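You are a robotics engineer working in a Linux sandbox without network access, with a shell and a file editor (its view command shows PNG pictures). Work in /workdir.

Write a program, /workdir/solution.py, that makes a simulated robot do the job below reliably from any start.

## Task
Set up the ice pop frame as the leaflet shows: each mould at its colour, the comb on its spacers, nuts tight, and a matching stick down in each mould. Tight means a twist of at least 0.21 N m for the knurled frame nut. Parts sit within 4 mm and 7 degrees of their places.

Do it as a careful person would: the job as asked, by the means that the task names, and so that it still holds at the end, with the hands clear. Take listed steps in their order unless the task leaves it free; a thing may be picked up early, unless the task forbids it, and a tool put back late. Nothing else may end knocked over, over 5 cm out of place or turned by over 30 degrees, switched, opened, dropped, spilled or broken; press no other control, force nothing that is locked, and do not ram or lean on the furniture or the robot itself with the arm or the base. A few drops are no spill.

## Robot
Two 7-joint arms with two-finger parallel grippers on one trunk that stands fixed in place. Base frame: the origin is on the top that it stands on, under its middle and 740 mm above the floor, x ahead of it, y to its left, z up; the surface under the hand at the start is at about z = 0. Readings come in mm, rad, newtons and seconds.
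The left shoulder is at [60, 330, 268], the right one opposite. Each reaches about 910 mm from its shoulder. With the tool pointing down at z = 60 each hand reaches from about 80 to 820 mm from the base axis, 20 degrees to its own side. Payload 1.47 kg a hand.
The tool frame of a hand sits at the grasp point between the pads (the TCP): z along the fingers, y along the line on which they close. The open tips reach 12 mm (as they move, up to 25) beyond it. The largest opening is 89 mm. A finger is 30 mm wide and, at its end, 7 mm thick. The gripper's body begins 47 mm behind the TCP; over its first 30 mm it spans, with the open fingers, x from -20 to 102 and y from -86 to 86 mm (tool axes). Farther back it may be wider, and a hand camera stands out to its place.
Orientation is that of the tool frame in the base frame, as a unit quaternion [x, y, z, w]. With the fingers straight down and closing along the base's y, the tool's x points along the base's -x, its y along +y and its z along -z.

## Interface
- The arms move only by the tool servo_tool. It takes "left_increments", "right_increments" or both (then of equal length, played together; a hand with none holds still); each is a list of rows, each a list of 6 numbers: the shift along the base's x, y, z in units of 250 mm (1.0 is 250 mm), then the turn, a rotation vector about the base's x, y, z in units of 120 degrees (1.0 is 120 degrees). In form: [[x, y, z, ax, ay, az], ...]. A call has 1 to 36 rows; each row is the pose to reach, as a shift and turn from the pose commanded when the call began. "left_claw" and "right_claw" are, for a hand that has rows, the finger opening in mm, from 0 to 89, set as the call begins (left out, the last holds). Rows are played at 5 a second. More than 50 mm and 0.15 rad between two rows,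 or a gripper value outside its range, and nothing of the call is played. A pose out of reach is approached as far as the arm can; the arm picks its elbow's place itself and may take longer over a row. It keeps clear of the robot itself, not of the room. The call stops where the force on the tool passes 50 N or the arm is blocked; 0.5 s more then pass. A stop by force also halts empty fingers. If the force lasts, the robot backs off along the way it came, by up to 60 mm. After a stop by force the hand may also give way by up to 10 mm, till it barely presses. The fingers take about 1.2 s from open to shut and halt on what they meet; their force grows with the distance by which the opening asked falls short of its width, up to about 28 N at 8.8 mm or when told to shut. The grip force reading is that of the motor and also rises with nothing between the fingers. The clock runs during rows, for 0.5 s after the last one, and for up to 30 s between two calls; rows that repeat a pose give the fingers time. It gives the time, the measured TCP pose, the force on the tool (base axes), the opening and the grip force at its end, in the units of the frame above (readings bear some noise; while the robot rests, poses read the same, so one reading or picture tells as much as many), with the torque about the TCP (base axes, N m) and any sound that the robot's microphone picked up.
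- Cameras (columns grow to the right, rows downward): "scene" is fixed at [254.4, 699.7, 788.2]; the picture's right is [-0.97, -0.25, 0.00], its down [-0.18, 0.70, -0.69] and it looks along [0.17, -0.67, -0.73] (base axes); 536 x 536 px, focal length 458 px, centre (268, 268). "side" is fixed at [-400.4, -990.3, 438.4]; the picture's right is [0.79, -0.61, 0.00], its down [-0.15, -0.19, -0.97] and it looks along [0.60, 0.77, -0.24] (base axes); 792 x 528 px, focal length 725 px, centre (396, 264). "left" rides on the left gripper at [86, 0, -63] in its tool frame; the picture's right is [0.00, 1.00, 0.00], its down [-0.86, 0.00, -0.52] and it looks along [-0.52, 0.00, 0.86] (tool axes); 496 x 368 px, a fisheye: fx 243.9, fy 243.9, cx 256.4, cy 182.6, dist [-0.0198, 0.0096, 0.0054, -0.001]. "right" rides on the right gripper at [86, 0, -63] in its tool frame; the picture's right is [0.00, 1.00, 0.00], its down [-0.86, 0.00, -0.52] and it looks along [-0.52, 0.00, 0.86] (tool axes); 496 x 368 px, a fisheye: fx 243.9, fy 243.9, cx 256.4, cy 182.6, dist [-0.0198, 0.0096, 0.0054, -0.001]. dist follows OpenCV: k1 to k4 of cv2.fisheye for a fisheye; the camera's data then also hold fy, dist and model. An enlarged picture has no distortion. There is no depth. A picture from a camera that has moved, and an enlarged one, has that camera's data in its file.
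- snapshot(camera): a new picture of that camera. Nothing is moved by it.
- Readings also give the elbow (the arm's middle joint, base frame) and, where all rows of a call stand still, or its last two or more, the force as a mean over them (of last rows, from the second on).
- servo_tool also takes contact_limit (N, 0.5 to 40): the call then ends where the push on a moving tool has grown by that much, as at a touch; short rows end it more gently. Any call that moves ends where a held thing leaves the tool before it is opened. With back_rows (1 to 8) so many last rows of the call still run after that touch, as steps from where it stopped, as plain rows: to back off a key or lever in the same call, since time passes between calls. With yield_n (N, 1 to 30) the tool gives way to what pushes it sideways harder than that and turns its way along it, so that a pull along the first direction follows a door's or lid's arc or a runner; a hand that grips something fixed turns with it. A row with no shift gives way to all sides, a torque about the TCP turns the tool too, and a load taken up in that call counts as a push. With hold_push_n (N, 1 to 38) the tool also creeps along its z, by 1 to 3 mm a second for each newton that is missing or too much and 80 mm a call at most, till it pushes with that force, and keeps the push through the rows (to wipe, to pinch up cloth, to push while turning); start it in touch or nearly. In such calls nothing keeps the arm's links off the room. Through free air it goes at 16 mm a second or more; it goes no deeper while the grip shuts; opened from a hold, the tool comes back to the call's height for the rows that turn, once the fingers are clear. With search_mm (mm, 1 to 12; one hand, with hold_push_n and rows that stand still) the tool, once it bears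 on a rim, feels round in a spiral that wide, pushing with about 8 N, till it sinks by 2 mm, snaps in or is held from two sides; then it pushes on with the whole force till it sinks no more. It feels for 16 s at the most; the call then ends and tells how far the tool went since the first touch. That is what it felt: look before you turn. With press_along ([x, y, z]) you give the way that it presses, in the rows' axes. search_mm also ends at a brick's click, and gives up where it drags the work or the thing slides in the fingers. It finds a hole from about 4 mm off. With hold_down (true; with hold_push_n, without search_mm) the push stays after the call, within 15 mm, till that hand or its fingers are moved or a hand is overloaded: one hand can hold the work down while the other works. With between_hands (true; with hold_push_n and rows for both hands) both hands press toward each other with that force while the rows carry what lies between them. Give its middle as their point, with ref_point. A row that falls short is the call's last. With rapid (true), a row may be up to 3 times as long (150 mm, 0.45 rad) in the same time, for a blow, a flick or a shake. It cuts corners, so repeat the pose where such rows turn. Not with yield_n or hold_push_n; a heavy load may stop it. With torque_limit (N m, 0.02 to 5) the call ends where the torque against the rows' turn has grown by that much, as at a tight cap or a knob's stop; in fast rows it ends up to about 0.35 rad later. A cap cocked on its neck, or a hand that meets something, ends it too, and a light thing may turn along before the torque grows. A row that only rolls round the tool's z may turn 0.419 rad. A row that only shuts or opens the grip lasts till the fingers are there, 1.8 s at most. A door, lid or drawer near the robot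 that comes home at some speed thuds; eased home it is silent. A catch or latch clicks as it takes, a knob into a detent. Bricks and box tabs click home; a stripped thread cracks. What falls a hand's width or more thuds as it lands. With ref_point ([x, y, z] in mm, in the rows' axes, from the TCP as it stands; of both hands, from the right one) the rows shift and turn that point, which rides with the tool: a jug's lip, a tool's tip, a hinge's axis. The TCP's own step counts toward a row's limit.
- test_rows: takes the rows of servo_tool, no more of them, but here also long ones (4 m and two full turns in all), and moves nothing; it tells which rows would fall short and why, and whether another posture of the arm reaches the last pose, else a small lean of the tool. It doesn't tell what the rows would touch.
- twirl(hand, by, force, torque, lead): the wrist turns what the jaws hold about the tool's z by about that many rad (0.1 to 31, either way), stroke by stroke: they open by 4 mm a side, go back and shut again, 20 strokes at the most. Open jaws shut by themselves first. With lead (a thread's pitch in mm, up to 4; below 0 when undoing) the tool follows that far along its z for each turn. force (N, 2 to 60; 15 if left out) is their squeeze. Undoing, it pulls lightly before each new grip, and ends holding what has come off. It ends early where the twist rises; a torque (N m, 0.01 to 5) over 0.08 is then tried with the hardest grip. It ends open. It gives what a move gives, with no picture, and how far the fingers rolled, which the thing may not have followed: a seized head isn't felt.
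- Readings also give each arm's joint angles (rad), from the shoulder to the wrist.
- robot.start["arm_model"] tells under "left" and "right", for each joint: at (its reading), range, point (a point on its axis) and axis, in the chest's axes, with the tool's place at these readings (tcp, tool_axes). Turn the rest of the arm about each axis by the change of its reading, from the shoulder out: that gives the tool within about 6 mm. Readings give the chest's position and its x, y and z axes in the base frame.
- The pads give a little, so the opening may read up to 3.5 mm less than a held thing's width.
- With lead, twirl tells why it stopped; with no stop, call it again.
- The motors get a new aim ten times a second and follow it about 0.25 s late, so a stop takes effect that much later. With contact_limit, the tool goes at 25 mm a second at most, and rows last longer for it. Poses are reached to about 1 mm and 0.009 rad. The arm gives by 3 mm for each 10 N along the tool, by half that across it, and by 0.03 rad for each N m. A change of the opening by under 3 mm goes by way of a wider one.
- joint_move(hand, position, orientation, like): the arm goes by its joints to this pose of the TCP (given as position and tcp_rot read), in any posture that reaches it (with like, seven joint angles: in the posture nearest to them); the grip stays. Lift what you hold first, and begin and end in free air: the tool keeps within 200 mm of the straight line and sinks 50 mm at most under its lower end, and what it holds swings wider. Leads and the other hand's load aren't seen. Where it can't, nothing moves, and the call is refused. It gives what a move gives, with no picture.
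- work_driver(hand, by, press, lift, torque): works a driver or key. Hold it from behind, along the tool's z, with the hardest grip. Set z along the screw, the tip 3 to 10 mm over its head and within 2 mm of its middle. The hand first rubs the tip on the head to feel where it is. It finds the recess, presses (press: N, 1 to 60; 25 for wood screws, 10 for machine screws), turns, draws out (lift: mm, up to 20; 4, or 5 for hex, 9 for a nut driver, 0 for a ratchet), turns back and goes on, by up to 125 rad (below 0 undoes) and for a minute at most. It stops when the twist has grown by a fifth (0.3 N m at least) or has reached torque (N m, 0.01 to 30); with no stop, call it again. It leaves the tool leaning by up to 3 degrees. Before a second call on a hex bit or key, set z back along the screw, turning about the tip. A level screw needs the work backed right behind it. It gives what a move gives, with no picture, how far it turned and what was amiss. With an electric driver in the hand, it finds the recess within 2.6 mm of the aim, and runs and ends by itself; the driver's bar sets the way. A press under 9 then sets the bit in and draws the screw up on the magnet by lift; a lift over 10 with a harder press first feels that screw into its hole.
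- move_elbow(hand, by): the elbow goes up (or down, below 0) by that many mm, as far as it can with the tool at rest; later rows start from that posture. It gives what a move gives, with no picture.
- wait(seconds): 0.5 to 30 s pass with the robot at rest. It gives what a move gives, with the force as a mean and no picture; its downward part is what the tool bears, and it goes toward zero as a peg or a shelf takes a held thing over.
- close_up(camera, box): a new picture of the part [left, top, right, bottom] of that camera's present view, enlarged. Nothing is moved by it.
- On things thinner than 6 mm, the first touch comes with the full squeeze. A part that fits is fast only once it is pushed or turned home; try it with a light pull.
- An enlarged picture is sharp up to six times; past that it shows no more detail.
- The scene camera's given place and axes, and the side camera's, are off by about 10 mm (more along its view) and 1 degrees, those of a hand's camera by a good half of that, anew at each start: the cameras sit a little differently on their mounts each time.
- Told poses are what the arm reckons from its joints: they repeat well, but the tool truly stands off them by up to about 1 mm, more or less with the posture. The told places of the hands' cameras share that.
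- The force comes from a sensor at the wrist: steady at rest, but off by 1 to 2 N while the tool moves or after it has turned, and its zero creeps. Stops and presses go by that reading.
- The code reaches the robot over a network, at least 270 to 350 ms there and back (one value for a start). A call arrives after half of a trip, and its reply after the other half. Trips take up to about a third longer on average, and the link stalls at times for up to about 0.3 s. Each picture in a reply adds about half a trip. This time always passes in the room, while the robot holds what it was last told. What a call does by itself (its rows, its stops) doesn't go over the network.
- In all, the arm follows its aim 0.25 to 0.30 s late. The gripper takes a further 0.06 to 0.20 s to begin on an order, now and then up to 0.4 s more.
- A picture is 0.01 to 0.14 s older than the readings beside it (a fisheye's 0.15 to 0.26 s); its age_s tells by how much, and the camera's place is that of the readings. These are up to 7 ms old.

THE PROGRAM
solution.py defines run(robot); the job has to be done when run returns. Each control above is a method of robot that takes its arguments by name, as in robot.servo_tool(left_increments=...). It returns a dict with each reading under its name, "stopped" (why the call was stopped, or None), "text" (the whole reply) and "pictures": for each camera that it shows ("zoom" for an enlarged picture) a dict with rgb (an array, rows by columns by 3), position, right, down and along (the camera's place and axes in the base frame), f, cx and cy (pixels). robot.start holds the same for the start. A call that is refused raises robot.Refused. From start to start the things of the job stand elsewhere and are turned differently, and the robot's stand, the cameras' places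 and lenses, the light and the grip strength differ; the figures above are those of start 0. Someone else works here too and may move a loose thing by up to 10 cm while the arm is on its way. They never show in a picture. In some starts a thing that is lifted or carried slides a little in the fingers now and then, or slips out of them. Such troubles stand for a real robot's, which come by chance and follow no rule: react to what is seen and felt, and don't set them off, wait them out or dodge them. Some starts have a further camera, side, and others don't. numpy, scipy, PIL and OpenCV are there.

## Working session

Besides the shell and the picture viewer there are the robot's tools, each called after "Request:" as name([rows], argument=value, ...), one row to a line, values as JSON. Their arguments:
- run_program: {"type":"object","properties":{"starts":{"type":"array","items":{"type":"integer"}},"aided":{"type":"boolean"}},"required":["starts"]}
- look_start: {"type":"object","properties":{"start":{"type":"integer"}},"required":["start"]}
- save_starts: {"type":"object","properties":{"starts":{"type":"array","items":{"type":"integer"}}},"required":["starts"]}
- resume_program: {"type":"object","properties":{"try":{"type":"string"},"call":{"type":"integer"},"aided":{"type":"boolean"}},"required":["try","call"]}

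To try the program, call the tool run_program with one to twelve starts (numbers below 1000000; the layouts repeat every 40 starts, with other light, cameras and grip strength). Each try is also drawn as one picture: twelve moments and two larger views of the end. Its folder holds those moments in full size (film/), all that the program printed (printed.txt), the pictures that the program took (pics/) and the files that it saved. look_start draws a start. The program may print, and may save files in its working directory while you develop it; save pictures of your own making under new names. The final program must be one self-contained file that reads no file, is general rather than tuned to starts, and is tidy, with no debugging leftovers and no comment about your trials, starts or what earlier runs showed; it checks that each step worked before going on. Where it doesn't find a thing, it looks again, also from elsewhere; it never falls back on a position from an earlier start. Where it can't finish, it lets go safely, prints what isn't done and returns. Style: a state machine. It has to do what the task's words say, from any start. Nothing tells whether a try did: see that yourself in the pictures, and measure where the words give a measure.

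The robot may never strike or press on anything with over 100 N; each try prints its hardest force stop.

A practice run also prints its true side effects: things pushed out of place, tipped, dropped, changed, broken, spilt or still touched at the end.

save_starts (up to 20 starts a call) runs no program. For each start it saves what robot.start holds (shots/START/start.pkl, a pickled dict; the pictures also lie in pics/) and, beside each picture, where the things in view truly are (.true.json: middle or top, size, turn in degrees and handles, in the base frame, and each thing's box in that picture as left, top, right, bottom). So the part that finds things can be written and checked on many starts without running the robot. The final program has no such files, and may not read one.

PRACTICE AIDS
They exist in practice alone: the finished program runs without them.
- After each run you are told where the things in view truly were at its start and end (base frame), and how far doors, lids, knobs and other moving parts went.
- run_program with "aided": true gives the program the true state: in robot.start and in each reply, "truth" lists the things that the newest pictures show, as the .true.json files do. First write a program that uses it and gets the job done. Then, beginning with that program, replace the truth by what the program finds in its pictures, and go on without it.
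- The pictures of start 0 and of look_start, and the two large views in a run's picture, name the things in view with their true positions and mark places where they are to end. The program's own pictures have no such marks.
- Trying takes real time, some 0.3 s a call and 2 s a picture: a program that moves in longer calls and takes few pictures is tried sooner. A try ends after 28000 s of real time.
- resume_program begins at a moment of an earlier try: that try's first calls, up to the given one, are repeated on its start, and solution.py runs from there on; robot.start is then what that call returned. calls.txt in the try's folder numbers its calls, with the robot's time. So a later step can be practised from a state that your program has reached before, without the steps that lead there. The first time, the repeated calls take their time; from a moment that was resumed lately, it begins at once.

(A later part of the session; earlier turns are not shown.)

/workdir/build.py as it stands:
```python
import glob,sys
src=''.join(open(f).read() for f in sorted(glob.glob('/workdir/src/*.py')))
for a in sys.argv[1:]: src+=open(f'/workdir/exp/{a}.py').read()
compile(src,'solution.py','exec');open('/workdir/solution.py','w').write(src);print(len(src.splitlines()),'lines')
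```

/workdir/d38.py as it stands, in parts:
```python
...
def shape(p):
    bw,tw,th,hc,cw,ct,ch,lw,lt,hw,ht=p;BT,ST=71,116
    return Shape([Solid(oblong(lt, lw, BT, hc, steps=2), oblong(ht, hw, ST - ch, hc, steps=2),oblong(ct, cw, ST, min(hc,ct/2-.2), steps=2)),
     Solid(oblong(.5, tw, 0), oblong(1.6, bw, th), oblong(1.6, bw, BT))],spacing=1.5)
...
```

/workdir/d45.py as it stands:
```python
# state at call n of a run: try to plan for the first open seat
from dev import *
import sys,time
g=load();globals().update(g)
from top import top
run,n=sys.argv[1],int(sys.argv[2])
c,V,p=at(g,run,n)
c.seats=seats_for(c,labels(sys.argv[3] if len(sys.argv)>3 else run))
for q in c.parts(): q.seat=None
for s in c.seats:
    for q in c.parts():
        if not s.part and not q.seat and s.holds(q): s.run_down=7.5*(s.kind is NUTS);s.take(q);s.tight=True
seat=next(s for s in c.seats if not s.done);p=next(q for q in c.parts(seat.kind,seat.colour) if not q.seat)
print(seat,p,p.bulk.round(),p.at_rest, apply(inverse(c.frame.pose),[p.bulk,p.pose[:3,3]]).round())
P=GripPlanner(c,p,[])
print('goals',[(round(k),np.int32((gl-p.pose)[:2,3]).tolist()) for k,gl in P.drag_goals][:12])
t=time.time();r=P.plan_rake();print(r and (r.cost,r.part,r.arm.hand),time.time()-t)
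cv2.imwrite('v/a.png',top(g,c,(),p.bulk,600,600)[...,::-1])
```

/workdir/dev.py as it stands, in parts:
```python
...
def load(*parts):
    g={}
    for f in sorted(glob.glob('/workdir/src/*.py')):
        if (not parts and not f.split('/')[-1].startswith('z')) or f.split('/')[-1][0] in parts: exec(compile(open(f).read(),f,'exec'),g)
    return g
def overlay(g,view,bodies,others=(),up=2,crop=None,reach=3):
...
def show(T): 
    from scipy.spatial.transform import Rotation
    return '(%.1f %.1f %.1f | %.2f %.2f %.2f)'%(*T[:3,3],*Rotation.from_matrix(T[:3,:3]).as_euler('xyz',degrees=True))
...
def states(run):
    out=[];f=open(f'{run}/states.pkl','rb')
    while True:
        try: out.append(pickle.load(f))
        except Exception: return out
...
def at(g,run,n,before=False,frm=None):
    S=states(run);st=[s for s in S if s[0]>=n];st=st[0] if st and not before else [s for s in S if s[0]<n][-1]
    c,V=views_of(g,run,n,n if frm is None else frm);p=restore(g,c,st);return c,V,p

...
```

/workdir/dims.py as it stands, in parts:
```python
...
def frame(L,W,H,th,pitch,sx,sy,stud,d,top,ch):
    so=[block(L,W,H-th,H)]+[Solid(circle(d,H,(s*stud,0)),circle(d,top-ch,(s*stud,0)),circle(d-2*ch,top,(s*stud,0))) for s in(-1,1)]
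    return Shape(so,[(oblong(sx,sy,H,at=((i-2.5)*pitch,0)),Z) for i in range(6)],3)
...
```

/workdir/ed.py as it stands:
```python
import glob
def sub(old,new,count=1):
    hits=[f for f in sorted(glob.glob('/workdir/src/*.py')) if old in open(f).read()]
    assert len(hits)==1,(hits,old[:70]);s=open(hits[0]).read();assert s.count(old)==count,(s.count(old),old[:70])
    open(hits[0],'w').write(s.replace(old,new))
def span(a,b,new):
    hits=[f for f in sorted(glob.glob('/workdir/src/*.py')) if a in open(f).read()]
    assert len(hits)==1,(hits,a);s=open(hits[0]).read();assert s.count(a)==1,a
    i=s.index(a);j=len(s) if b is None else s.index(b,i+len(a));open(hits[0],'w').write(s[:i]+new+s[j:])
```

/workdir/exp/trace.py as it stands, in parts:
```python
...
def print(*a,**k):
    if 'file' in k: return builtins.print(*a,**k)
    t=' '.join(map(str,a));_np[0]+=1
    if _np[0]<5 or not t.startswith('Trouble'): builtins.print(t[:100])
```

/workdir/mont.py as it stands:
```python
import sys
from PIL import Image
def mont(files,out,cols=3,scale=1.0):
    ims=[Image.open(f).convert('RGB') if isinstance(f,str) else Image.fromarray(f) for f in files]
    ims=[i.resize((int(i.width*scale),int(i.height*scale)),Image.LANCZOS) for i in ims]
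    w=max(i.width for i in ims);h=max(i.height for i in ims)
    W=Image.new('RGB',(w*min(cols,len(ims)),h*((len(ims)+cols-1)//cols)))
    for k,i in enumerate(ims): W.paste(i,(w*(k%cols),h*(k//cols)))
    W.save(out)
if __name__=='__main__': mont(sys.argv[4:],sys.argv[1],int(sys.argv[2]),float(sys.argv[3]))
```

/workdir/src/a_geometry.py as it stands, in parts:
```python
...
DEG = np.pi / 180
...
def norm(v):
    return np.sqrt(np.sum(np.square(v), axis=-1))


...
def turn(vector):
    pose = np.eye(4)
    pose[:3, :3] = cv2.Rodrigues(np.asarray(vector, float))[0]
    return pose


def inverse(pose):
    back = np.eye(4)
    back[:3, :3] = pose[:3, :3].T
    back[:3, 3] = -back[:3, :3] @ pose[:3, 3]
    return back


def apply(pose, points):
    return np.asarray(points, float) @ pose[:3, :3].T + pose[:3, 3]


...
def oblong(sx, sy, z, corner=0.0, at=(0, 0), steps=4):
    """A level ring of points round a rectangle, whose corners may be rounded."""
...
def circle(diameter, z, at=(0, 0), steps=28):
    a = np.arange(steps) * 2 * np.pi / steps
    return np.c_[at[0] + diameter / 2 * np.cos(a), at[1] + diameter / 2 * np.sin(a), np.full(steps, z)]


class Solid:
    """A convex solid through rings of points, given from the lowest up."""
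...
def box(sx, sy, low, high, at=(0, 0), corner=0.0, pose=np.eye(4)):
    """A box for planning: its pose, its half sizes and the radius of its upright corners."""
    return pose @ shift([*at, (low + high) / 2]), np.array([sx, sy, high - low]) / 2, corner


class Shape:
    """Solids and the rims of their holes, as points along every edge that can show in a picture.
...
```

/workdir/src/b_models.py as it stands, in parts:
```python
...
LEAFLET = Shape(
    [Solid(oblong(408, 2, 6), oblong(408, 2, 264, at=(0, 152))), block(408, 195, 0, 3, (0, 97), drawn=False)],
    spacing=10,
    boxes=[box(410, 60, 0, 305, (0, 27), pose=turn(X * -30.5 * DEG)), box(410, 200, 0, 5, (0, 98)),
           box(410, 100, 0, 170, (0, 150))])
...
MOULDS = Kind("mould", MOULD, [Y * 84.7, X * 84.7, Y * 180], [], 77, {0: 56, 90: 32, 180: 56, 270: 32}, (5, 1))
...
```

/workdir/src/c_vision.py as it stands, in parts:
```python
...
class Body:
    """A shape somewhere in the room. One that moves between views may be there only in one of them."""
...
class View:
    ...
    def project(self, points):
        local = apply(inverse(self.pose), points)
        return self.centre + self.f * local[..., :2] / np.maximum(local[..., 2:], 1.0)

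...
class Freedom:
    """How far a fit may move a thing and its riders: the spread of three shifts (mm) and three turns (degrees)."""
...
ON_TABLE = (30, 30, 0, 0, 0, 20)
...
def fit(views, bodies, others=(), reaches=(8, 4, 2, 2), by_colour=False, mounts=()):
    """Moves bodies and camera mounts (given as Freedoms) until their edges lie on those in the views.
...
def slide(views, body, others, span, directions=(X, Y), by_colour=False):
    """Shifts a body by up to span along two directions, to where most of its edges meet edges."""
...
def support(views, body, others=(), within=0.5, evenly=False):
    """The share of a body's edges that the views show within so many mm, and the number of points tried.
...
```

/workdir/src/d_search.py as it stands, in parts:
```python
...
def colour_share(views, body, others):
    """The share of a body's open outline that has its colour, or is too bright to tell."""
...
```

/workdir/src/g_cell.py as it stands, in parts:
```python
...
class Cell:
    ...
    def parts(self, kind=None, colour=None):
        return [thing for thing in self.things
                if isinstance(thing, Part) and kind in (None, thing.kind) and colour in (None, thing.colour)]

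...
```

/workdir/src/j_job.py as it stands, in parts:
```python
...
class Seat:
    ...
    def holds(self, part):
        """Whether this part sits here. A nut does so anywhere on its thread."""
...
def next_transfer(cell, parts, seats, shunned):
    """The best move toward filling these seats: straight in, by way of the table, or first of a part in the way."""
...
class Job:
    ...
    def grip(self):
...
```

```bash
cd /workdir && sed -n 28,74p src/b_models.py; python3 d45.py runs/040_start248 112 runs/031_start88; cp v/a.png v/b.png; python3 - <<'EOF'
from dev import *
from PIL import Image
g=load();run='runs/040_start248'
ims=[]
for n in (86,92,112,141,144,147):
    c,V,p=at(g,run,n);v=V[0];px=v.project(np.array([615,205,25.]));r=70
    ims.append(cv2.warpAffine(np.uint8(v.rgb),np.array([[1,0,r-px[0]],[0,1,r-px[1]]])*400/(2*r),(400,400),flags=cv2.INTER_CUBIC))
ims.append(cv2.resize(np.array(Image.open('v/b.png').convert('RGB')),(400,400)))
mont(ims,'v/a.png',4,1)
EOF
```

```text
    [(oblong(21.6, 45.6, MOULD_TOP, 4), Z)],
    boxes=[box(32, 56, RIM_FOOT, MOULD_TOP, corner=8), box(24, 48, 0, RIM_FOOT, corner=6)])
SPACER = Shape(
    [Solid(circle(20, 0), circle(20, SPACER_TOP))], [(circle(11.6, SPACER_TOP), Z), (circle(11.6, 0), -Z)],
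    spacing=1.5, boxes=[box(20, 20, 0, SPACER_TOP, corner=10)])
COMB = Shape(
    [block(368, 36, 0, COMB_TOP)],
    [(oblong(13, 17, COMB_TOP, at=(x, 0)), Z) for x in SLOTS] + [(circle(9.5, COMB_TOP, (x, 0)), Z) for x in STUDS]
    + [(oblong(4, 9.5, COMB_TOP, at=(x, -13.25)), Z) for x in SLOTS],
    spacing=2.5, boxes=[box(368, 36, 0, COMB_TOP)])
NUT = Shape(
    [Solid(circle(27.2, 6), circle(27.2, NUT_TOP - 1.5), circle(26, NUT_TOP)), Solid(circle(18, 0), circle(18, 6))],
    [(circle(8.4, NUT_TOP), Z)],
    spacing=1.6, boxes=[box(28, 28, 6, NUT_TOP, corner=14), box(18, 18, 0, 6, corner=9)])
STICK = Shape(
    [Solid(oblong(12.2, 16.4, BLADE_TOP, 3, steps=2), oblong(12.2, 16.4, STICK_TOP - 4.6, 3, steps=2),
           oblong(8.2, 12.2, STICK_TOP, 3, steps=2)),
     Solid(oblong(1.2, 7.6, 0), oblong(2.5, 9.8, 6), oblong(2.5, 9.8, BLADE_TOP))],
    spacing=1.5, boxes=[box(12, 16, BLADE_TOP, STICK_TOP, corner=3), box(3, 10, 0, BLADE_TOP)])
RACK = Shape(
    [block(180, 160, 0, 5.5)] + [block(30, 54, 5.5, 29, at, drawn=False) for at in CUPS],
    [(oblong(sx, sy, 29, corner, at, 1), Z) for at in CUPS for sx, sy, corner in ((23, 47, 3), (30.4, 54.6, 4))],
    spacing=6, boxes=[box(180, 160, 0, 6)] + [box(31, 55, 0, 29, at, 5) for at in CUPS])
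HOLDER = Shape([block(150, 110, 0, 74)], spacing=5, boxes=[box(151, 111, 0, 75)])
LEAFLET = Shape(
    [Solid(oblong(408, 2, 6), oblong(408, 2, 264, at=(0, 152))), block(408, 195, 0, 3, (0, 97), drawn=False)],
    spacing=10,
    boxes=[box(410, 60, 0, 305, (0, 27), pose=turn(X * -30.5 * DEG)), box(410, 200, 0, 5, (0, 98)),
           box(410, 100, 0, 170, (0, 150))])
TABLE = Shape(
    [block(*TABLE_SIZE, -1, 0)], spacing=8,
    boxes=[box(1000, 5000, 0, 3000, (TABLE_SIZE[0] / 2 + 505, 0)),
           box(1000, 5000, 100, 3000, (TABLE_SIZE[0] / 2 + 465, 0)),
           box(900, 1000, 0, 180, (0, TABLE_SIZE[1] / 2 + 650)),
           box(5000, 1000, 0, 3000, (0, -TABLE_SIZE[1] / 2 - 750))])


def tip_reach(opening):
    """How far the finger tips reach beyond the TCP."""
    return np.sqrt(55 ** 2 - ((opening - 18) / 2) ** 2) - 30


def finger_layer(width, start, end, inner, outer, corner, drawn=True):
    rings = [oblong(width, end - start, depth, corner, (0, (start + end) / 2), 3) for depth in (inner, outer)]
    return Solid(*[apply(turn(X * -np.pi / 2), ring) for ring in rings], drawn=drawn)


orange mould at +24 mm orange mould [621. 203.  25.] True [[-157.  339.   25.]
 [-192.  316.   21.]]
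goals [(7, [34, 60]), (7, [0, 69]), (7, [49, 49]), (7, [17, 67]), (9, [44, 78]), (9, [23, 86]), (9, [0, 89]), (9, [-18, 67]), (10, [63, 63]), (11, [-23, 86]), (12, [60, 35]), (12, [77, 45])]
None 0.6414353847503662
```

View /workdir/v/a.png

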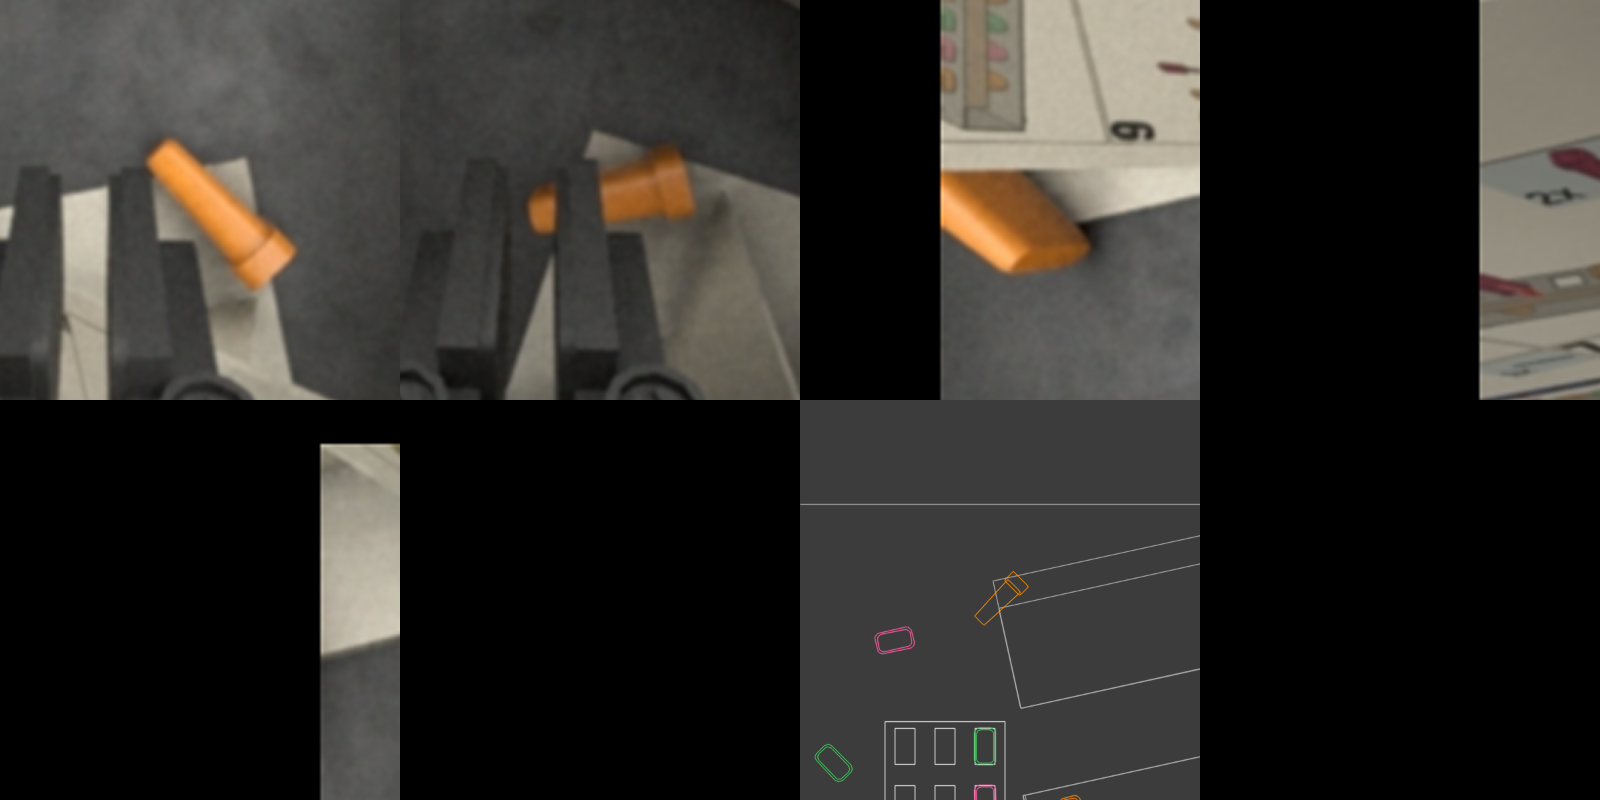

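```bash
cd /workdir && cat > d54.py <<'EOF'
from dev import *
g=load();globals().update(g);run='runs/040_start248'
c,V,p=at(g,run,700,frm=20)
L=[t for t in c.things if t.shape is LEAFLET][0]
best=[]
for v in V:
    e=apply(inverse(L.pose),v.eye)
    P=apply(L.pose,np.array([[np.sign(e[0])*x,y,z] for x in (100,200) for y,z in((190,0),(100,150))]))
    if v.holds(v.project(P)).all() and (e[1]-e[2]*0.589>-120): best.append((e[1]-e[2]*0.589,v,e))
best.sort(key=lambda b:-b[0]);ims=[];seen=[]
for s,v,e in best:
    if any(norm(e-o)<60 for o in seen): continue
    seen.append(e);print(v.n,e.round(),round(s))
    im=cv2.resize(np.uint8(np.clip(255*(v.rgb/255)**.75,0,255)),None,fx=2,fy=2,interpolation=cv2.INTER_CUBIC)
    for x in range(-200,201,50):
        for y in (195,):
            px=v.project(apply(L.pose,np.array([x,y,3.])));cv2.circle(im,tuple(np.int32(px*2+.5).tolist()),3,(255,0,0) if x else (0,0,255),-1)
    ims.append(im)
mont(ims[:6],'v/a.png',3,.55)
EOF
python3 d54.py
```

```text
92 [-258.  230.  389.] 0
239 [180. 121. 345.] -83
533 [-107.  110.  346.] -94
86 [-292.  121.  389.] -108
```

View /workdir/v/a.png

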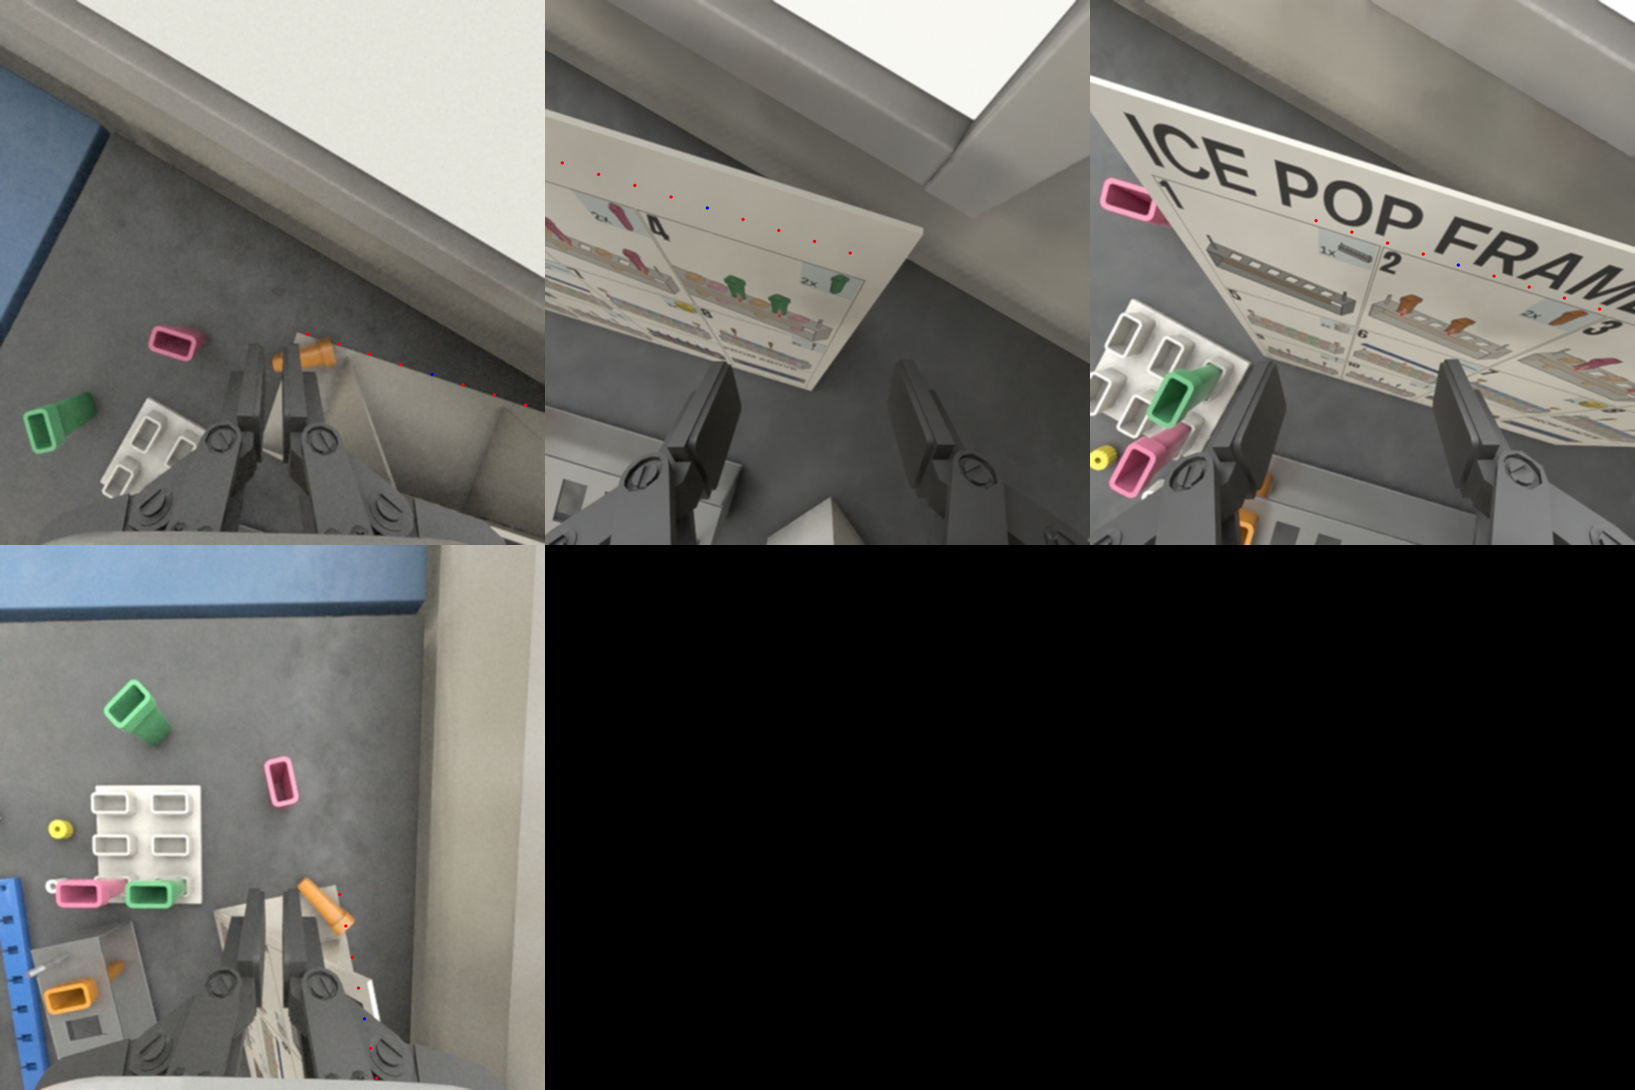

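```bash
cd /workdir && python3 - <<'EOF'
from ed import *
sub('''    boxes=[box(410, 60, 0, 305, (0, 27), pose=turn(X * -30.5 * DEG)), box(410, 200, 0, 5, (0, 98)),
           box(410, 100, 0, 170, (0, 150))])''','''    boxes=[box(410, 20, 0, 305, (0, 7), pose=turn(X * -30.5 * DEG)), box(410, 200, 0, 5, (0, 98)),
           box(260, 60, 0, 305, (0, 27), pose=turn(X * -30.5 * DEG)), box(260, 100, 0, 170, (0, 150))])''')
EOF
cat >> d45.py <<'EOF'
t=time.time();r=next_transfer(c,[p],[s for s in c.seats if not s.done and s.kind is p.kind and s.colour==p.colour],[])
print(r.cost,r.part,r.arm.hand,r.seat,r.grip.width,r.grip.pitch,show(r.pick),show(r.goal),time.time()-t)
EOF
python3 d45.py runs/040_start248 112 runs/031_start88; grep -n "def lift_clear" -A32 src/f_motion.py; grep -n "def way_out" -A22 src/*.py | cut -d- -f3-
```

```text
orange mould at +24 mm orange mould [621. 203.  25.] True [[-157.  339.   25.]
 [-192.  316.   21.]]
goals [(7, [67, 18]), (7, [60, 35]), (7, [49, 49]), (7, [34, 60]), (7, [17, 67]), (7, [0, 69]), (7, [-18, 67]), (7, [-35, 60]), (9, [-63, 63]), (9, [86, 23]), (9, [44, 78]), (9, [23, 86])]
None 1.2772440910339355
30.589894356901073 orange mould left None 84.0 -20 (623.1 206.2 33.7 | 174.36 19.91 43.19) (263.9 -198.7 21.4 | 84.70 0.00 -150.00) 2.928553342819214
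196:    def lift_clear(self):
197-        """Lifts the load clear of what is round it, and returns whether it came free.
198-
199-        It goes straight up or the way that the hand came. A lying stick may first be drawn out from under things.
200-        """
201-        space, start = self.cell.space(self.load), self.aim
202-        balls, hand = self.load.balls(), move_balls(start, hand_balls(self.opening))
203-        outs = [np.zeros(3)]
204-        if self.load.kind is STICKS and tilt_of(self.load.pose) > 1:
205-            outs += [far * self.load.pose[:3, 2] + Z * 1.5 for far in range(15, 130, 15)]
206-        ways = []
207-        for out, (cost, rise) in itertools.product(outs, ((0, Z), (30, -start[:3, 2]))):
208-            knots = [shift(step) @ start for step in (outs[0], out, out + space.way_out(balls + [*out, 0], rise))]
209-            for pose in between(*knots[:2], 4) + between(*knots[1:], 4):
210-                gaps = [space.gap(moved + (pose - start)[:, 3], floor=False) for moved in (balls, hand)]
211-                cost += 0.3 + max(0, -gaps[0]) + 10 * max(0, 1 - gaps[1])
212-            ways.append((cost, between(*knots[:2], 20) + between(*knots[1:], 20)))
213-        ways = [way for _, way in sorted(ways, key=lambda option: option[0])]
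214-        caught = self.play(next(filter(self.can_reach, ways), ways[0]), contact_limit=8)
215-        if caught:
216-            self.play(between(self.aim, start, 20), contact_limit=12)
217-        return not caught
218-
219-    def back_out(self):
220-        """Lets go, and draws the hand back from whatever is near it."""
221-        if self.is_gripping or self.opening < 1.5:
222-            self.grip_to(min(self.opening + 8, OPEN))
223-        if self.pose[2, 3] < 220:
224-            self.play(between(self.aim, self.aim @ shift(-Z * 50)), contact_limit=10)
225-
226-    def raised(self, joints, z):
227-        """The angles with the tool at height z, drawn in or let out as far as the arm's reach needs."""
228-        pose = self.linkage.forward(joints)[0]
src/f_motion.py:65:    def way_out(self, balls, way=Z):
        """The shift along this way after which these balls are clear."""
        return way * next((far for far in range(0, 130, 5) if self.gap(balls + [*way * far, 0]) > 12), 130)


class Arm:
    """One arm with its hand and camera."""

    def __init__(self, cell, hand):
        self.cell, self.hand = cell, hand
        chest = shift(cell.readings["chest position"])
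        chest[:3, :3] = np.transpose(cell.readings["chest axes"])
        self.linkage = Linkage(cell.readings["arm_model"][hand], chest)
        self.lens = cell.readings["pictures"][hand]
        self.mount = Mount()
        self.load = self.load_in_tool = None
        self.aim = self.pose

    def reading(self, name):
        return np.array(self.cell.readings[f"{self.hand}_{name}"], float)

    @property
    def pose(self):
```

```bash
cd /workdir && cat mkres.py | cut -c1-220
```

```text
# mkres.py RUN n : writes exp/res.py, which restores the knowledge that the run had at its state ending with call n
from dev import *
import sys,base64,zlib
run,n=sys.argv[1],int(sys.argv[2]);L=readlog(run);st=[s for s in states(run) if s[0]<=n][-1]
cur={}
for e in L:
    if e[0]<=n and isinstance(e[3],dict): cur.update(e[3])
cur['pictures']=L[0][3]['pictures']
def plain(x):
    if isinstance(x,(np.ndarray,np.generic)): return x.tolist()
    if isinstance(x,dict): return {k:plain(v) for k,v in x.items()}
    if isinstance(x,(list,tuple)): return [plain(v) for v in x]
    return x
print('state',st[0],st[1],'t',cur['t'])
open('exp/res.py','w').write('''
_ST=%r
_CUR=%r
def resumed(robot):
    global _SF
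    _SF=open('states.pkl','wb')
    r=Logged(robot);r.start=dict(_CUR,**{k:v for k,v in robot.start.items() if k!='pictures'})
    for p in r.start['pictures'].values(): p['rgb']=np.zeros((368,496,3),np.uint8)
    r.f.seek(0);r.f.truncate();r.put('start',{},r.start)
    job=Job(r);c=job.cell;K={k.shape:k for k,_,_ in PARTS}
    for name,col,pose,rest,seat in _ST[2]:
        sh=globals()[name];pose=np.array(pose)
        if sh in K: b=Part(K[sh],col,pose);b.at_rest=rest
        else: b=Body(sh,pose,col)
        if name=='TABLE': c.table=b
        else: c.things.append(b)
        if name=='FRAME': c.frame=b
    for a,m in zip(c.arms,_ST[3]): a.mount.pose=np.array(m)
    c.seats=seats_for(c,%r)
    for seat, part in itertools.product(c.seats, c.parts()):
        if not seat.part and not part.seat and seat.holds(part):
            if seat.kind is NUTS: seat.run_down=seat.pose[2,3]-part.pose[2,3];seat.tight=seat.run_down>7
            seat.take(part)
    return job
def run(robot):
    job=resumed(robot);job.survey=job.choose
    try: job.run()
    finally: print('t',LOG.t,'calls',LOG.n)
'''%(plain(st),plain(cur),labels(run)))
```

```bash
cd /workdir && sed -i "s/    return job\$/    c.seats=c.seats[:%d]\n    return job/; s/plain(cur),labels(run)))/plain(cur),labels(run),int((sys.argv+[99])[3])))/" mkres.py && python3 mkres.py runs/040_start248 112 2 && python3 build.py logtail trace res
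```

```text
state 112 recover t 208.9
2532 lines
```

Request:
resume_program(try="runs/040_start248", call=112)

```text
start 248: the program ran to its end; ended at 561 s after 191 calls; force stops 0; side effects: none; picture: runs/041_start248/film.png
truly, at the start (base frame, mm): ice pop frame middle [324.0, -23.0, 65.0], turned -78.0 degrees; orange pop mould middle [555.0, 270.0, 42.0], turned -113.0 degrees; pink pop mould middle [317.0, 225.0, 50.0], turned -90.0 degrees; green pop mould middle [378.0, 453.0, 42.0], turned -47.0 degrees; orange pop mould middle [317.0, 285.0, 50.0], turned -90.0 degrees; green pop mould middle [403.0, 225.0, 50.0], turned -90.0 degrees; pink pop mould middle [562.0, 361.0, 42.0], turned 13.0 degrees; orange pop stick middle [297.0, -401.0, 62.0], turned -116.0 degrees; pink pop stick middle [372.0, -384.0, 62.0], turned -116.0 degrees; green pop stick middle [351.0, -427.0, 62.0], turned -116.0 degrees; orange pop stick middle [393.0, -341.0, 62.0], turned -116.0 degrees; green pop stick middle [339.0, -314.0, 62.0], turned -116.0 degrees; pink pop stick middle [318.0, -358.0, 62.0], turned -116.0 degrees; stick comb middle [151.0, 49.0, 6.0], turned -84.0 degrees; spacer middle [220.0, 223.0, 11.0], turned -50.0 degrees; spacer middle [200.0, -306.0, 11.0], turned 135.0 degrees
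truly, at the end (base frame, mm): ice pop frame middle [324.0, -23.0, 65.0], turned -78.0 degrees; orange pop mould middle [329.0, -46.0, 52.0], turned 103.0 degrees; pink pop mould middle [317.0, 225.0, 50.0], turned -90.0 degrees; green pop mould middle [378.0, 453.0, 42.0], turned -47.0 degrees; orange pop mould middle [299.0, 95.0, 52.0], turned -78.0 degrees; green pop mould middle [403.0, 225.0, 50.0], turned -90.0 degrees; pink pop mould middle [562.0, 361.0, 42.0], turned 13.0 degrees; orange pop stick middle [297.0, -401.0, 62.0], turned -116.0 degrees; pink pop stick middle [372.0, -384.0, 62.0], turned -116.0 degrees; green pop stick middle [351.0, -427.0, 62.0], turned -116.0 degrees; orange pop stick middle [393.0, -341.0, 62.0], turned -116.0 degrees; green pop stick middle [339.0, -314.0, 62.0], turned -116.0 degrees; pink pop stick middle [318.0, -358.0, 62.0], turned -116.0 degrees; stick comb middle [151.0, 49.0, 6.0], turned -84.0 degrees; spacer middle [220.0, 223.0, 11.0], turned -50.0 degrees; spacer middle [200.0, -306.0, 11.0], turned 135.0 degrees
Trouble in 'approach': something has changed around [598.  -6. 132.]
Trouble in 'choose': no orange mould is in sight
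The frame is set up.
t 560.2 calls 191
```

```bash
cd /workdir && cut -c1-170 runs/041_start248/notes.txt | head -50
```

```text
  0   209 == orange mould (591.8 232.9 21.4|84.7 0.0 45.1) left w84/89 p-20 r0 cost 30.6 -> (263.9 -198.7 21.4|84.7 0.0 -150.0) cpu 2.9
  0   209     detour 40 cpu 0.1
 11   232     refit orange mould [-1.4 -2.1 -0.0|-0.0 -0.0 -0.5] 0.79
 11   232 TROUBLE approach something has changed around [598.  -6. 132.]
 22   248     frame True [0.1 0.4 -0.1|-0.0 0.0 0.1] 0.85 1716
 75   352   recover cpu 15.9
 75   352 TROUBLE choose no orange mould is in sight
 87   374     frame True [-0.1 0.0 0.0|-0.0 -0.0 -0.1] 0.95 3465
140   466   recover cpu 16.3
140   466 == orange mould (592.3 232.5 21.4|84.7 0.0 44.4) left w22/36 p110 r0 cost 49.3 -> (462.1 -226.3 21.4|84.7 0.0 30.0) cpu 3.3
141   475     detour 84 cpu 0.1
147   486     refit orange mould [0.1 0.8 -0.0|-0.0 0.0 0.2] 0.94
149   492   grip 22.6 [-0.1  0.1  0.1]
151   494     detour 78 cpu 0.4
158   505     load [0.0 0.2 -2.1|0.1 -0.6 -0.3] 0.81 475
159   509   lower [-0.0 -0.5 0.1|0.1 0.2 -0.1] [-0.1  0.1  1.3] [0.08 0.02 0.01]
162   513     refit orange mould [0.3 -0.4 -0.0|0.0 -0.0 -0.1] 0.84
162   513 == orange mould (462.4 -226.6 21.4|84.7 -0.0 29.9) right w32/46 p-20 r0 cost 22.2 -> orange mould at +24 mm cpu 0.1
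169   525     refit orange mould [-0.4 -0.4 0.0|0.0 0.0 -0.1] 0.88
171   531   grip 32.0 [ 0.2 -0.3  2.6]
178   540     load [-0.4 0.0 -0.4|-0.4 0.4 0.2] 0.76 567
178   540     frame True [-0.3 0.0 -0.1|0.0 -0.0 0.0] 0.90 649
179   546   lower [0.4 -0.0 0.8|0.1 -0.1 0.1] [-0.8 -0.5  3.3] [-0.15 -0.06  0.01]
182   550     frame True [0.1 -0.3 -0.2|0.0 -0.0 0.0] 0.95 395
182   550     refit orange mould [-1.0 0.3 0.0|-0.0 0.0 0.2] 0.89
191   560     frame True [-0.1 -0.1 0.5|-0.0 0.0 -0.0] 0.89 3349
191   560   inspect cpu 0.7
```

```bash
cd /workdir && python3 - <<'EOF'
from dev import *
g=load();globals().update(g);run='runs/041_start248'
c,V,p=at(g,run,22,True,12)
p=[q for q in c.parts(MOULDS,'orange') if not q.seat][0]
L=[t for t in c.things if t.shape is LEAFLET][0]
print(support(V,p,c.things,2.5),len(p.shape.points),colour_share(V,p,c.things),support(V,L,c.things,2.5))
for v in V: print(v.n,support([v],p,c.things,2.5),support([v],L,c.things,2.5))
c2,V2,_=at(g,run,11,True)
mont([overlay(g,v,c.things,c.things) for v in V2+V],'v/a.png',2,.7)
EOF
```

```text
(np.float64(0.7610389610389608), np.float64(385.0000000000001)) 1288 1.0 (np.float64(0.9341692789968652), np.float64(319.0))
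16 (np.float64(0.7948717948717947), np.float64(312.0000000000001)) (np.float64(0.8571428571428571), np.float64(77.0))
19 (np.float64(0.0), np.float64(0.0)) (np.float64(0.9626865671641791), np.float64(134.0))
22 (np.float64(0.6164383561643836), np.float64(73.0)) (np.float64(0.9537037037037034), np.float64(108.0))
```

View /workdir/v/a.png

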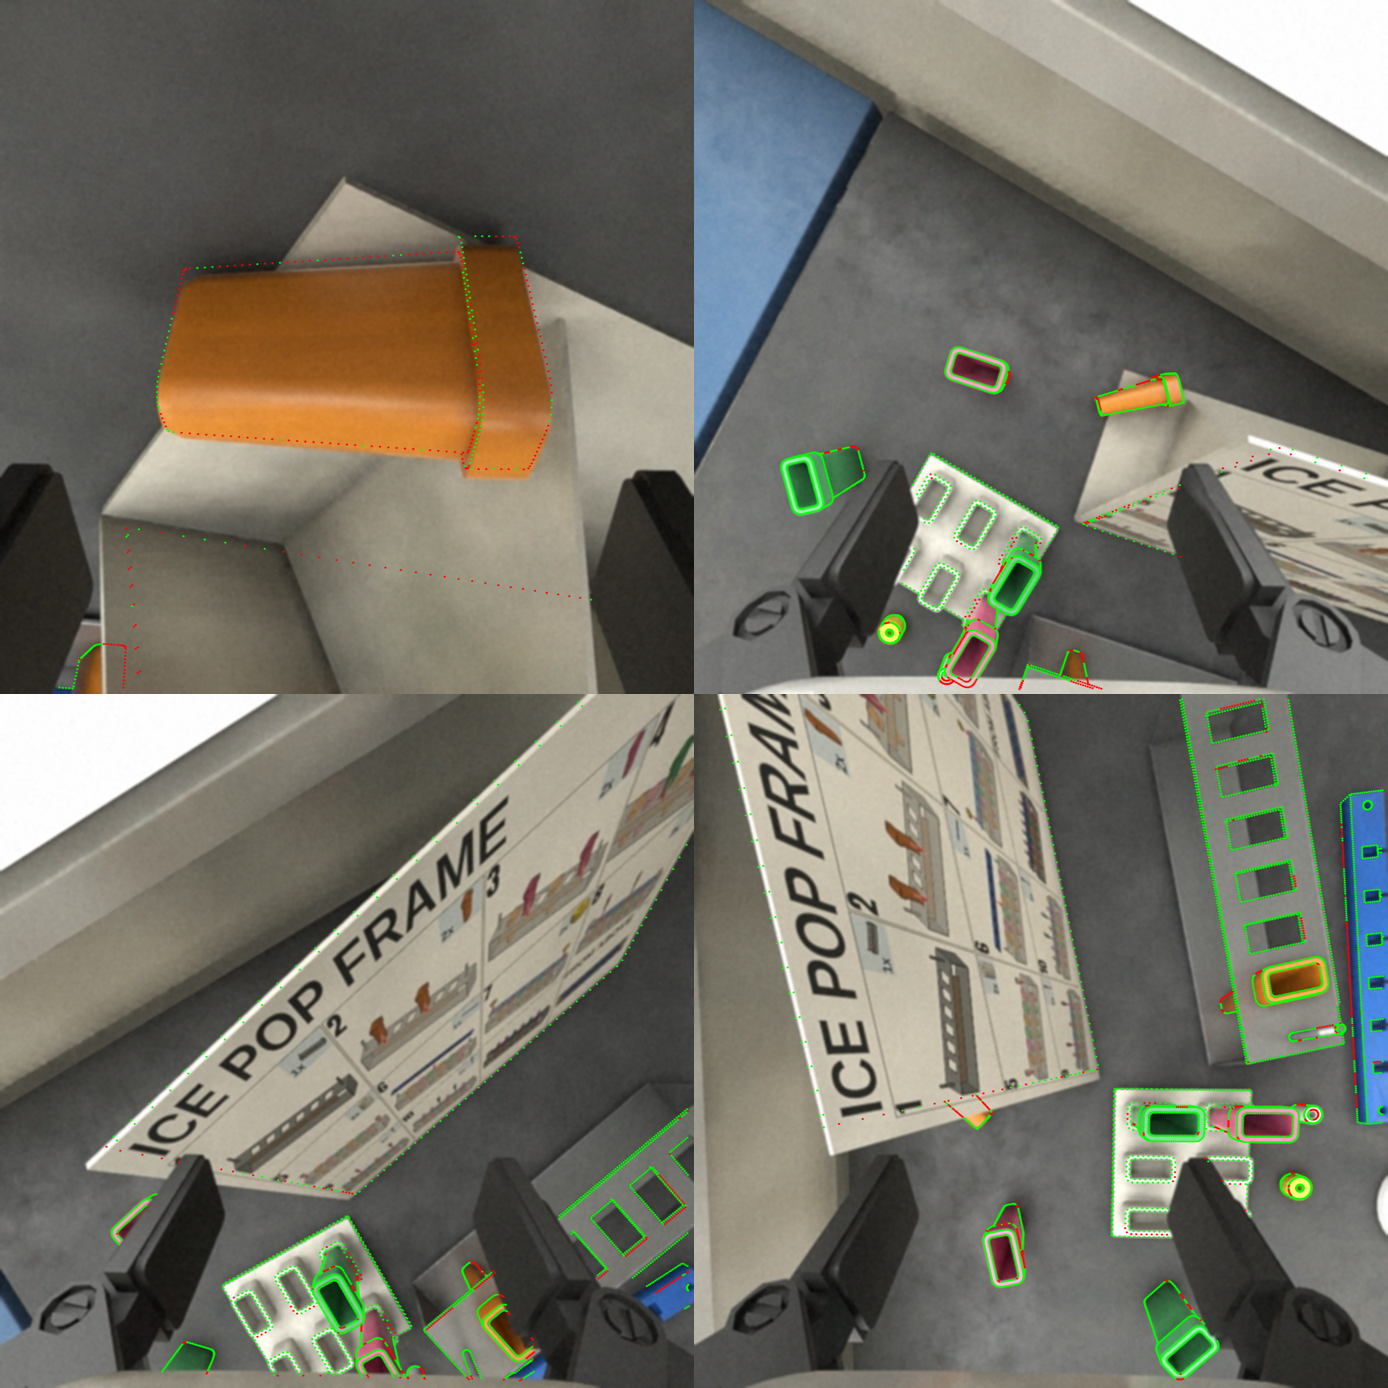

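```bash
cd /workdir && sed -n 41,73p src/g_cell.py; cat > d55.py <<'EOF'
from dev import *
import sys
g=load();globals().update(g)
for run in sys.argv[1:]:
    st=[s for s in states(run) if s[1]=='survey'][0]
    c,V,p=at(g,run,st[0],frm=0)
    L=[t for t in c.things if t.shape is LEAFLET][0];o=[t for t in c.things if t is not L];r=[]
    for w in (408,414,420,426,432):
        b=Body(Shape([Solid(oblong(w,2,6),oblong(w,2,264,at=(0,152)))],spacing=10),L.pose)
        slide(V,b,o,14);fit(V,[Freedom(b,ON_TABLE)],o,(4,2,2));r.append('%d %.2f %+.0f'%(w,support(V,b,o)[0],(inverse(L.pose)@b.pose)[0,3]))
    print(run[-3:],r,show(inverse(c.frame.pose)@L.pose))
EOF
python3 d55.py runs/040_start2{44,48,50,51,52,53}
```

```text
    def table_points(self):
        steps = [np.linspace(-side / 2 + 50, side / 2 - 50, int(side / 70)) for side in TABLE_SIZE]
        points = apply(self.table.pose, [[x, y, 15] for x, y in itertools.product(*steps)])
        return points[distance.cdist(points, [arm.linkage.shoulder for arm in self.arms]).min(1) < 850]

    def go_to_see(self, points, far, earlier=(), arms=None, pitches=(28,)):
        """Takes a camera to where it adds most to the earlier views of these points. Returns its arm."""
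        points, options = np.array(points, float), []
        sights = [(unit(view.eye - points), view.holds(view.project(points)), view.shows(points, self.things), view)
                  for view in earlier]
        aims = points[::max(1, len(points) // 25)]
        for arm, aim, yaw, pitch in itertools.product(arms or self.arms, aims, np.arange(0, 360, 30) * DEG, pitches):
            camera = pointing_down(yaw, pitch * DEG) @ CAMERA
            camera[:3, 3] = aim - far * camera[:3, 2]
            local = apply(inverse(camera), points)
            worth = 1.0 * np.all(np.abs(local[:, :2] / local[:, 2:] + [0, 0.3]) < [0.9, 0.55], axis=1)
            for ray, in_field, shown, view in sights:
                alike = np.exp(12 * (np.sum(unit(camera[:3, 3] - points) * ray, axis=1) - 1))
                worth *= (1 - 0.45 * shown) * (1 - 0.7 * alike * in_field)
                if view.mount is arm.mount:
                    worth *= 1 - 0.2 * max(0, view.told[:3, 0] @ camera[:3, 0]) ** 2
            tool = camera @ inverse(CAMERA)
            effort = arm.effort(tool)
            crowded = ball_gaps(move_balls(tool, PALM_BALLS), arm.other.linkage.balls(arm.other.joints)).min() < 120
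            options.append((worth.sum() / (7 + effort + 3 * crowded), arm, tool))
        space = self.space(*[arm.load for arm in self.arms])
        for _, arm, tool in sorted(options, key=lambda option: -option[0]):
            joints = arm.linkage.posture(tool)
            if joints is not None and arm.gap(space, joints, arm.carried_balls()) > 25:
                with contextlib.suppress(NoWay):
                    arm.travel(tool)
                    return arm
        raise NoWay("no camera can get a view of it")
244 ['408 0.87 +0', '414 0.85 +3', '420 0.92 +6', '426 0.80 +7', '432 0.76 +1'] (30.4 156.4 -0.0 | -0.00 -0.00 9.01)
248 ['408 0.88 +0', '414 0.85 -2', '420 0.91 -6', '426 0.76 -8', '432 0.83 -12'] (42.8 174.1 -0.0 | 0.00 0.00 -0.03)
250 ['408 0.80 -0', '414 0.78 -3', '420 0.85 -7', '426 0.76 -9', '432 0.78 -12'] (32.3 189.5 0.0 | 0.00 0.00 9.80)
251 ['408 0.77 +4', '414 0.71 +13', '420 0.87 +10', '426 0.69 +7', '432 0.71 +4'] (-142.7 179.5 -0.0 | -0.00 0.00 -6.98)
252 ['408 0.88 +13', '414 0.84 +11', '420 0.93 +7', '426 0.80 +6', '432 0.81 +1'] (49.4 152.9 -0.0 | 0.00 -0.00 -5.39)
253 ['408 0.79 +15', '414 0.79 +12', '420 0.83 +8', '426 0.79 +7', '432 0.75 +3'] (-20.7 118.8 -0.0 | 0.00 0.00 -10.12)
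```

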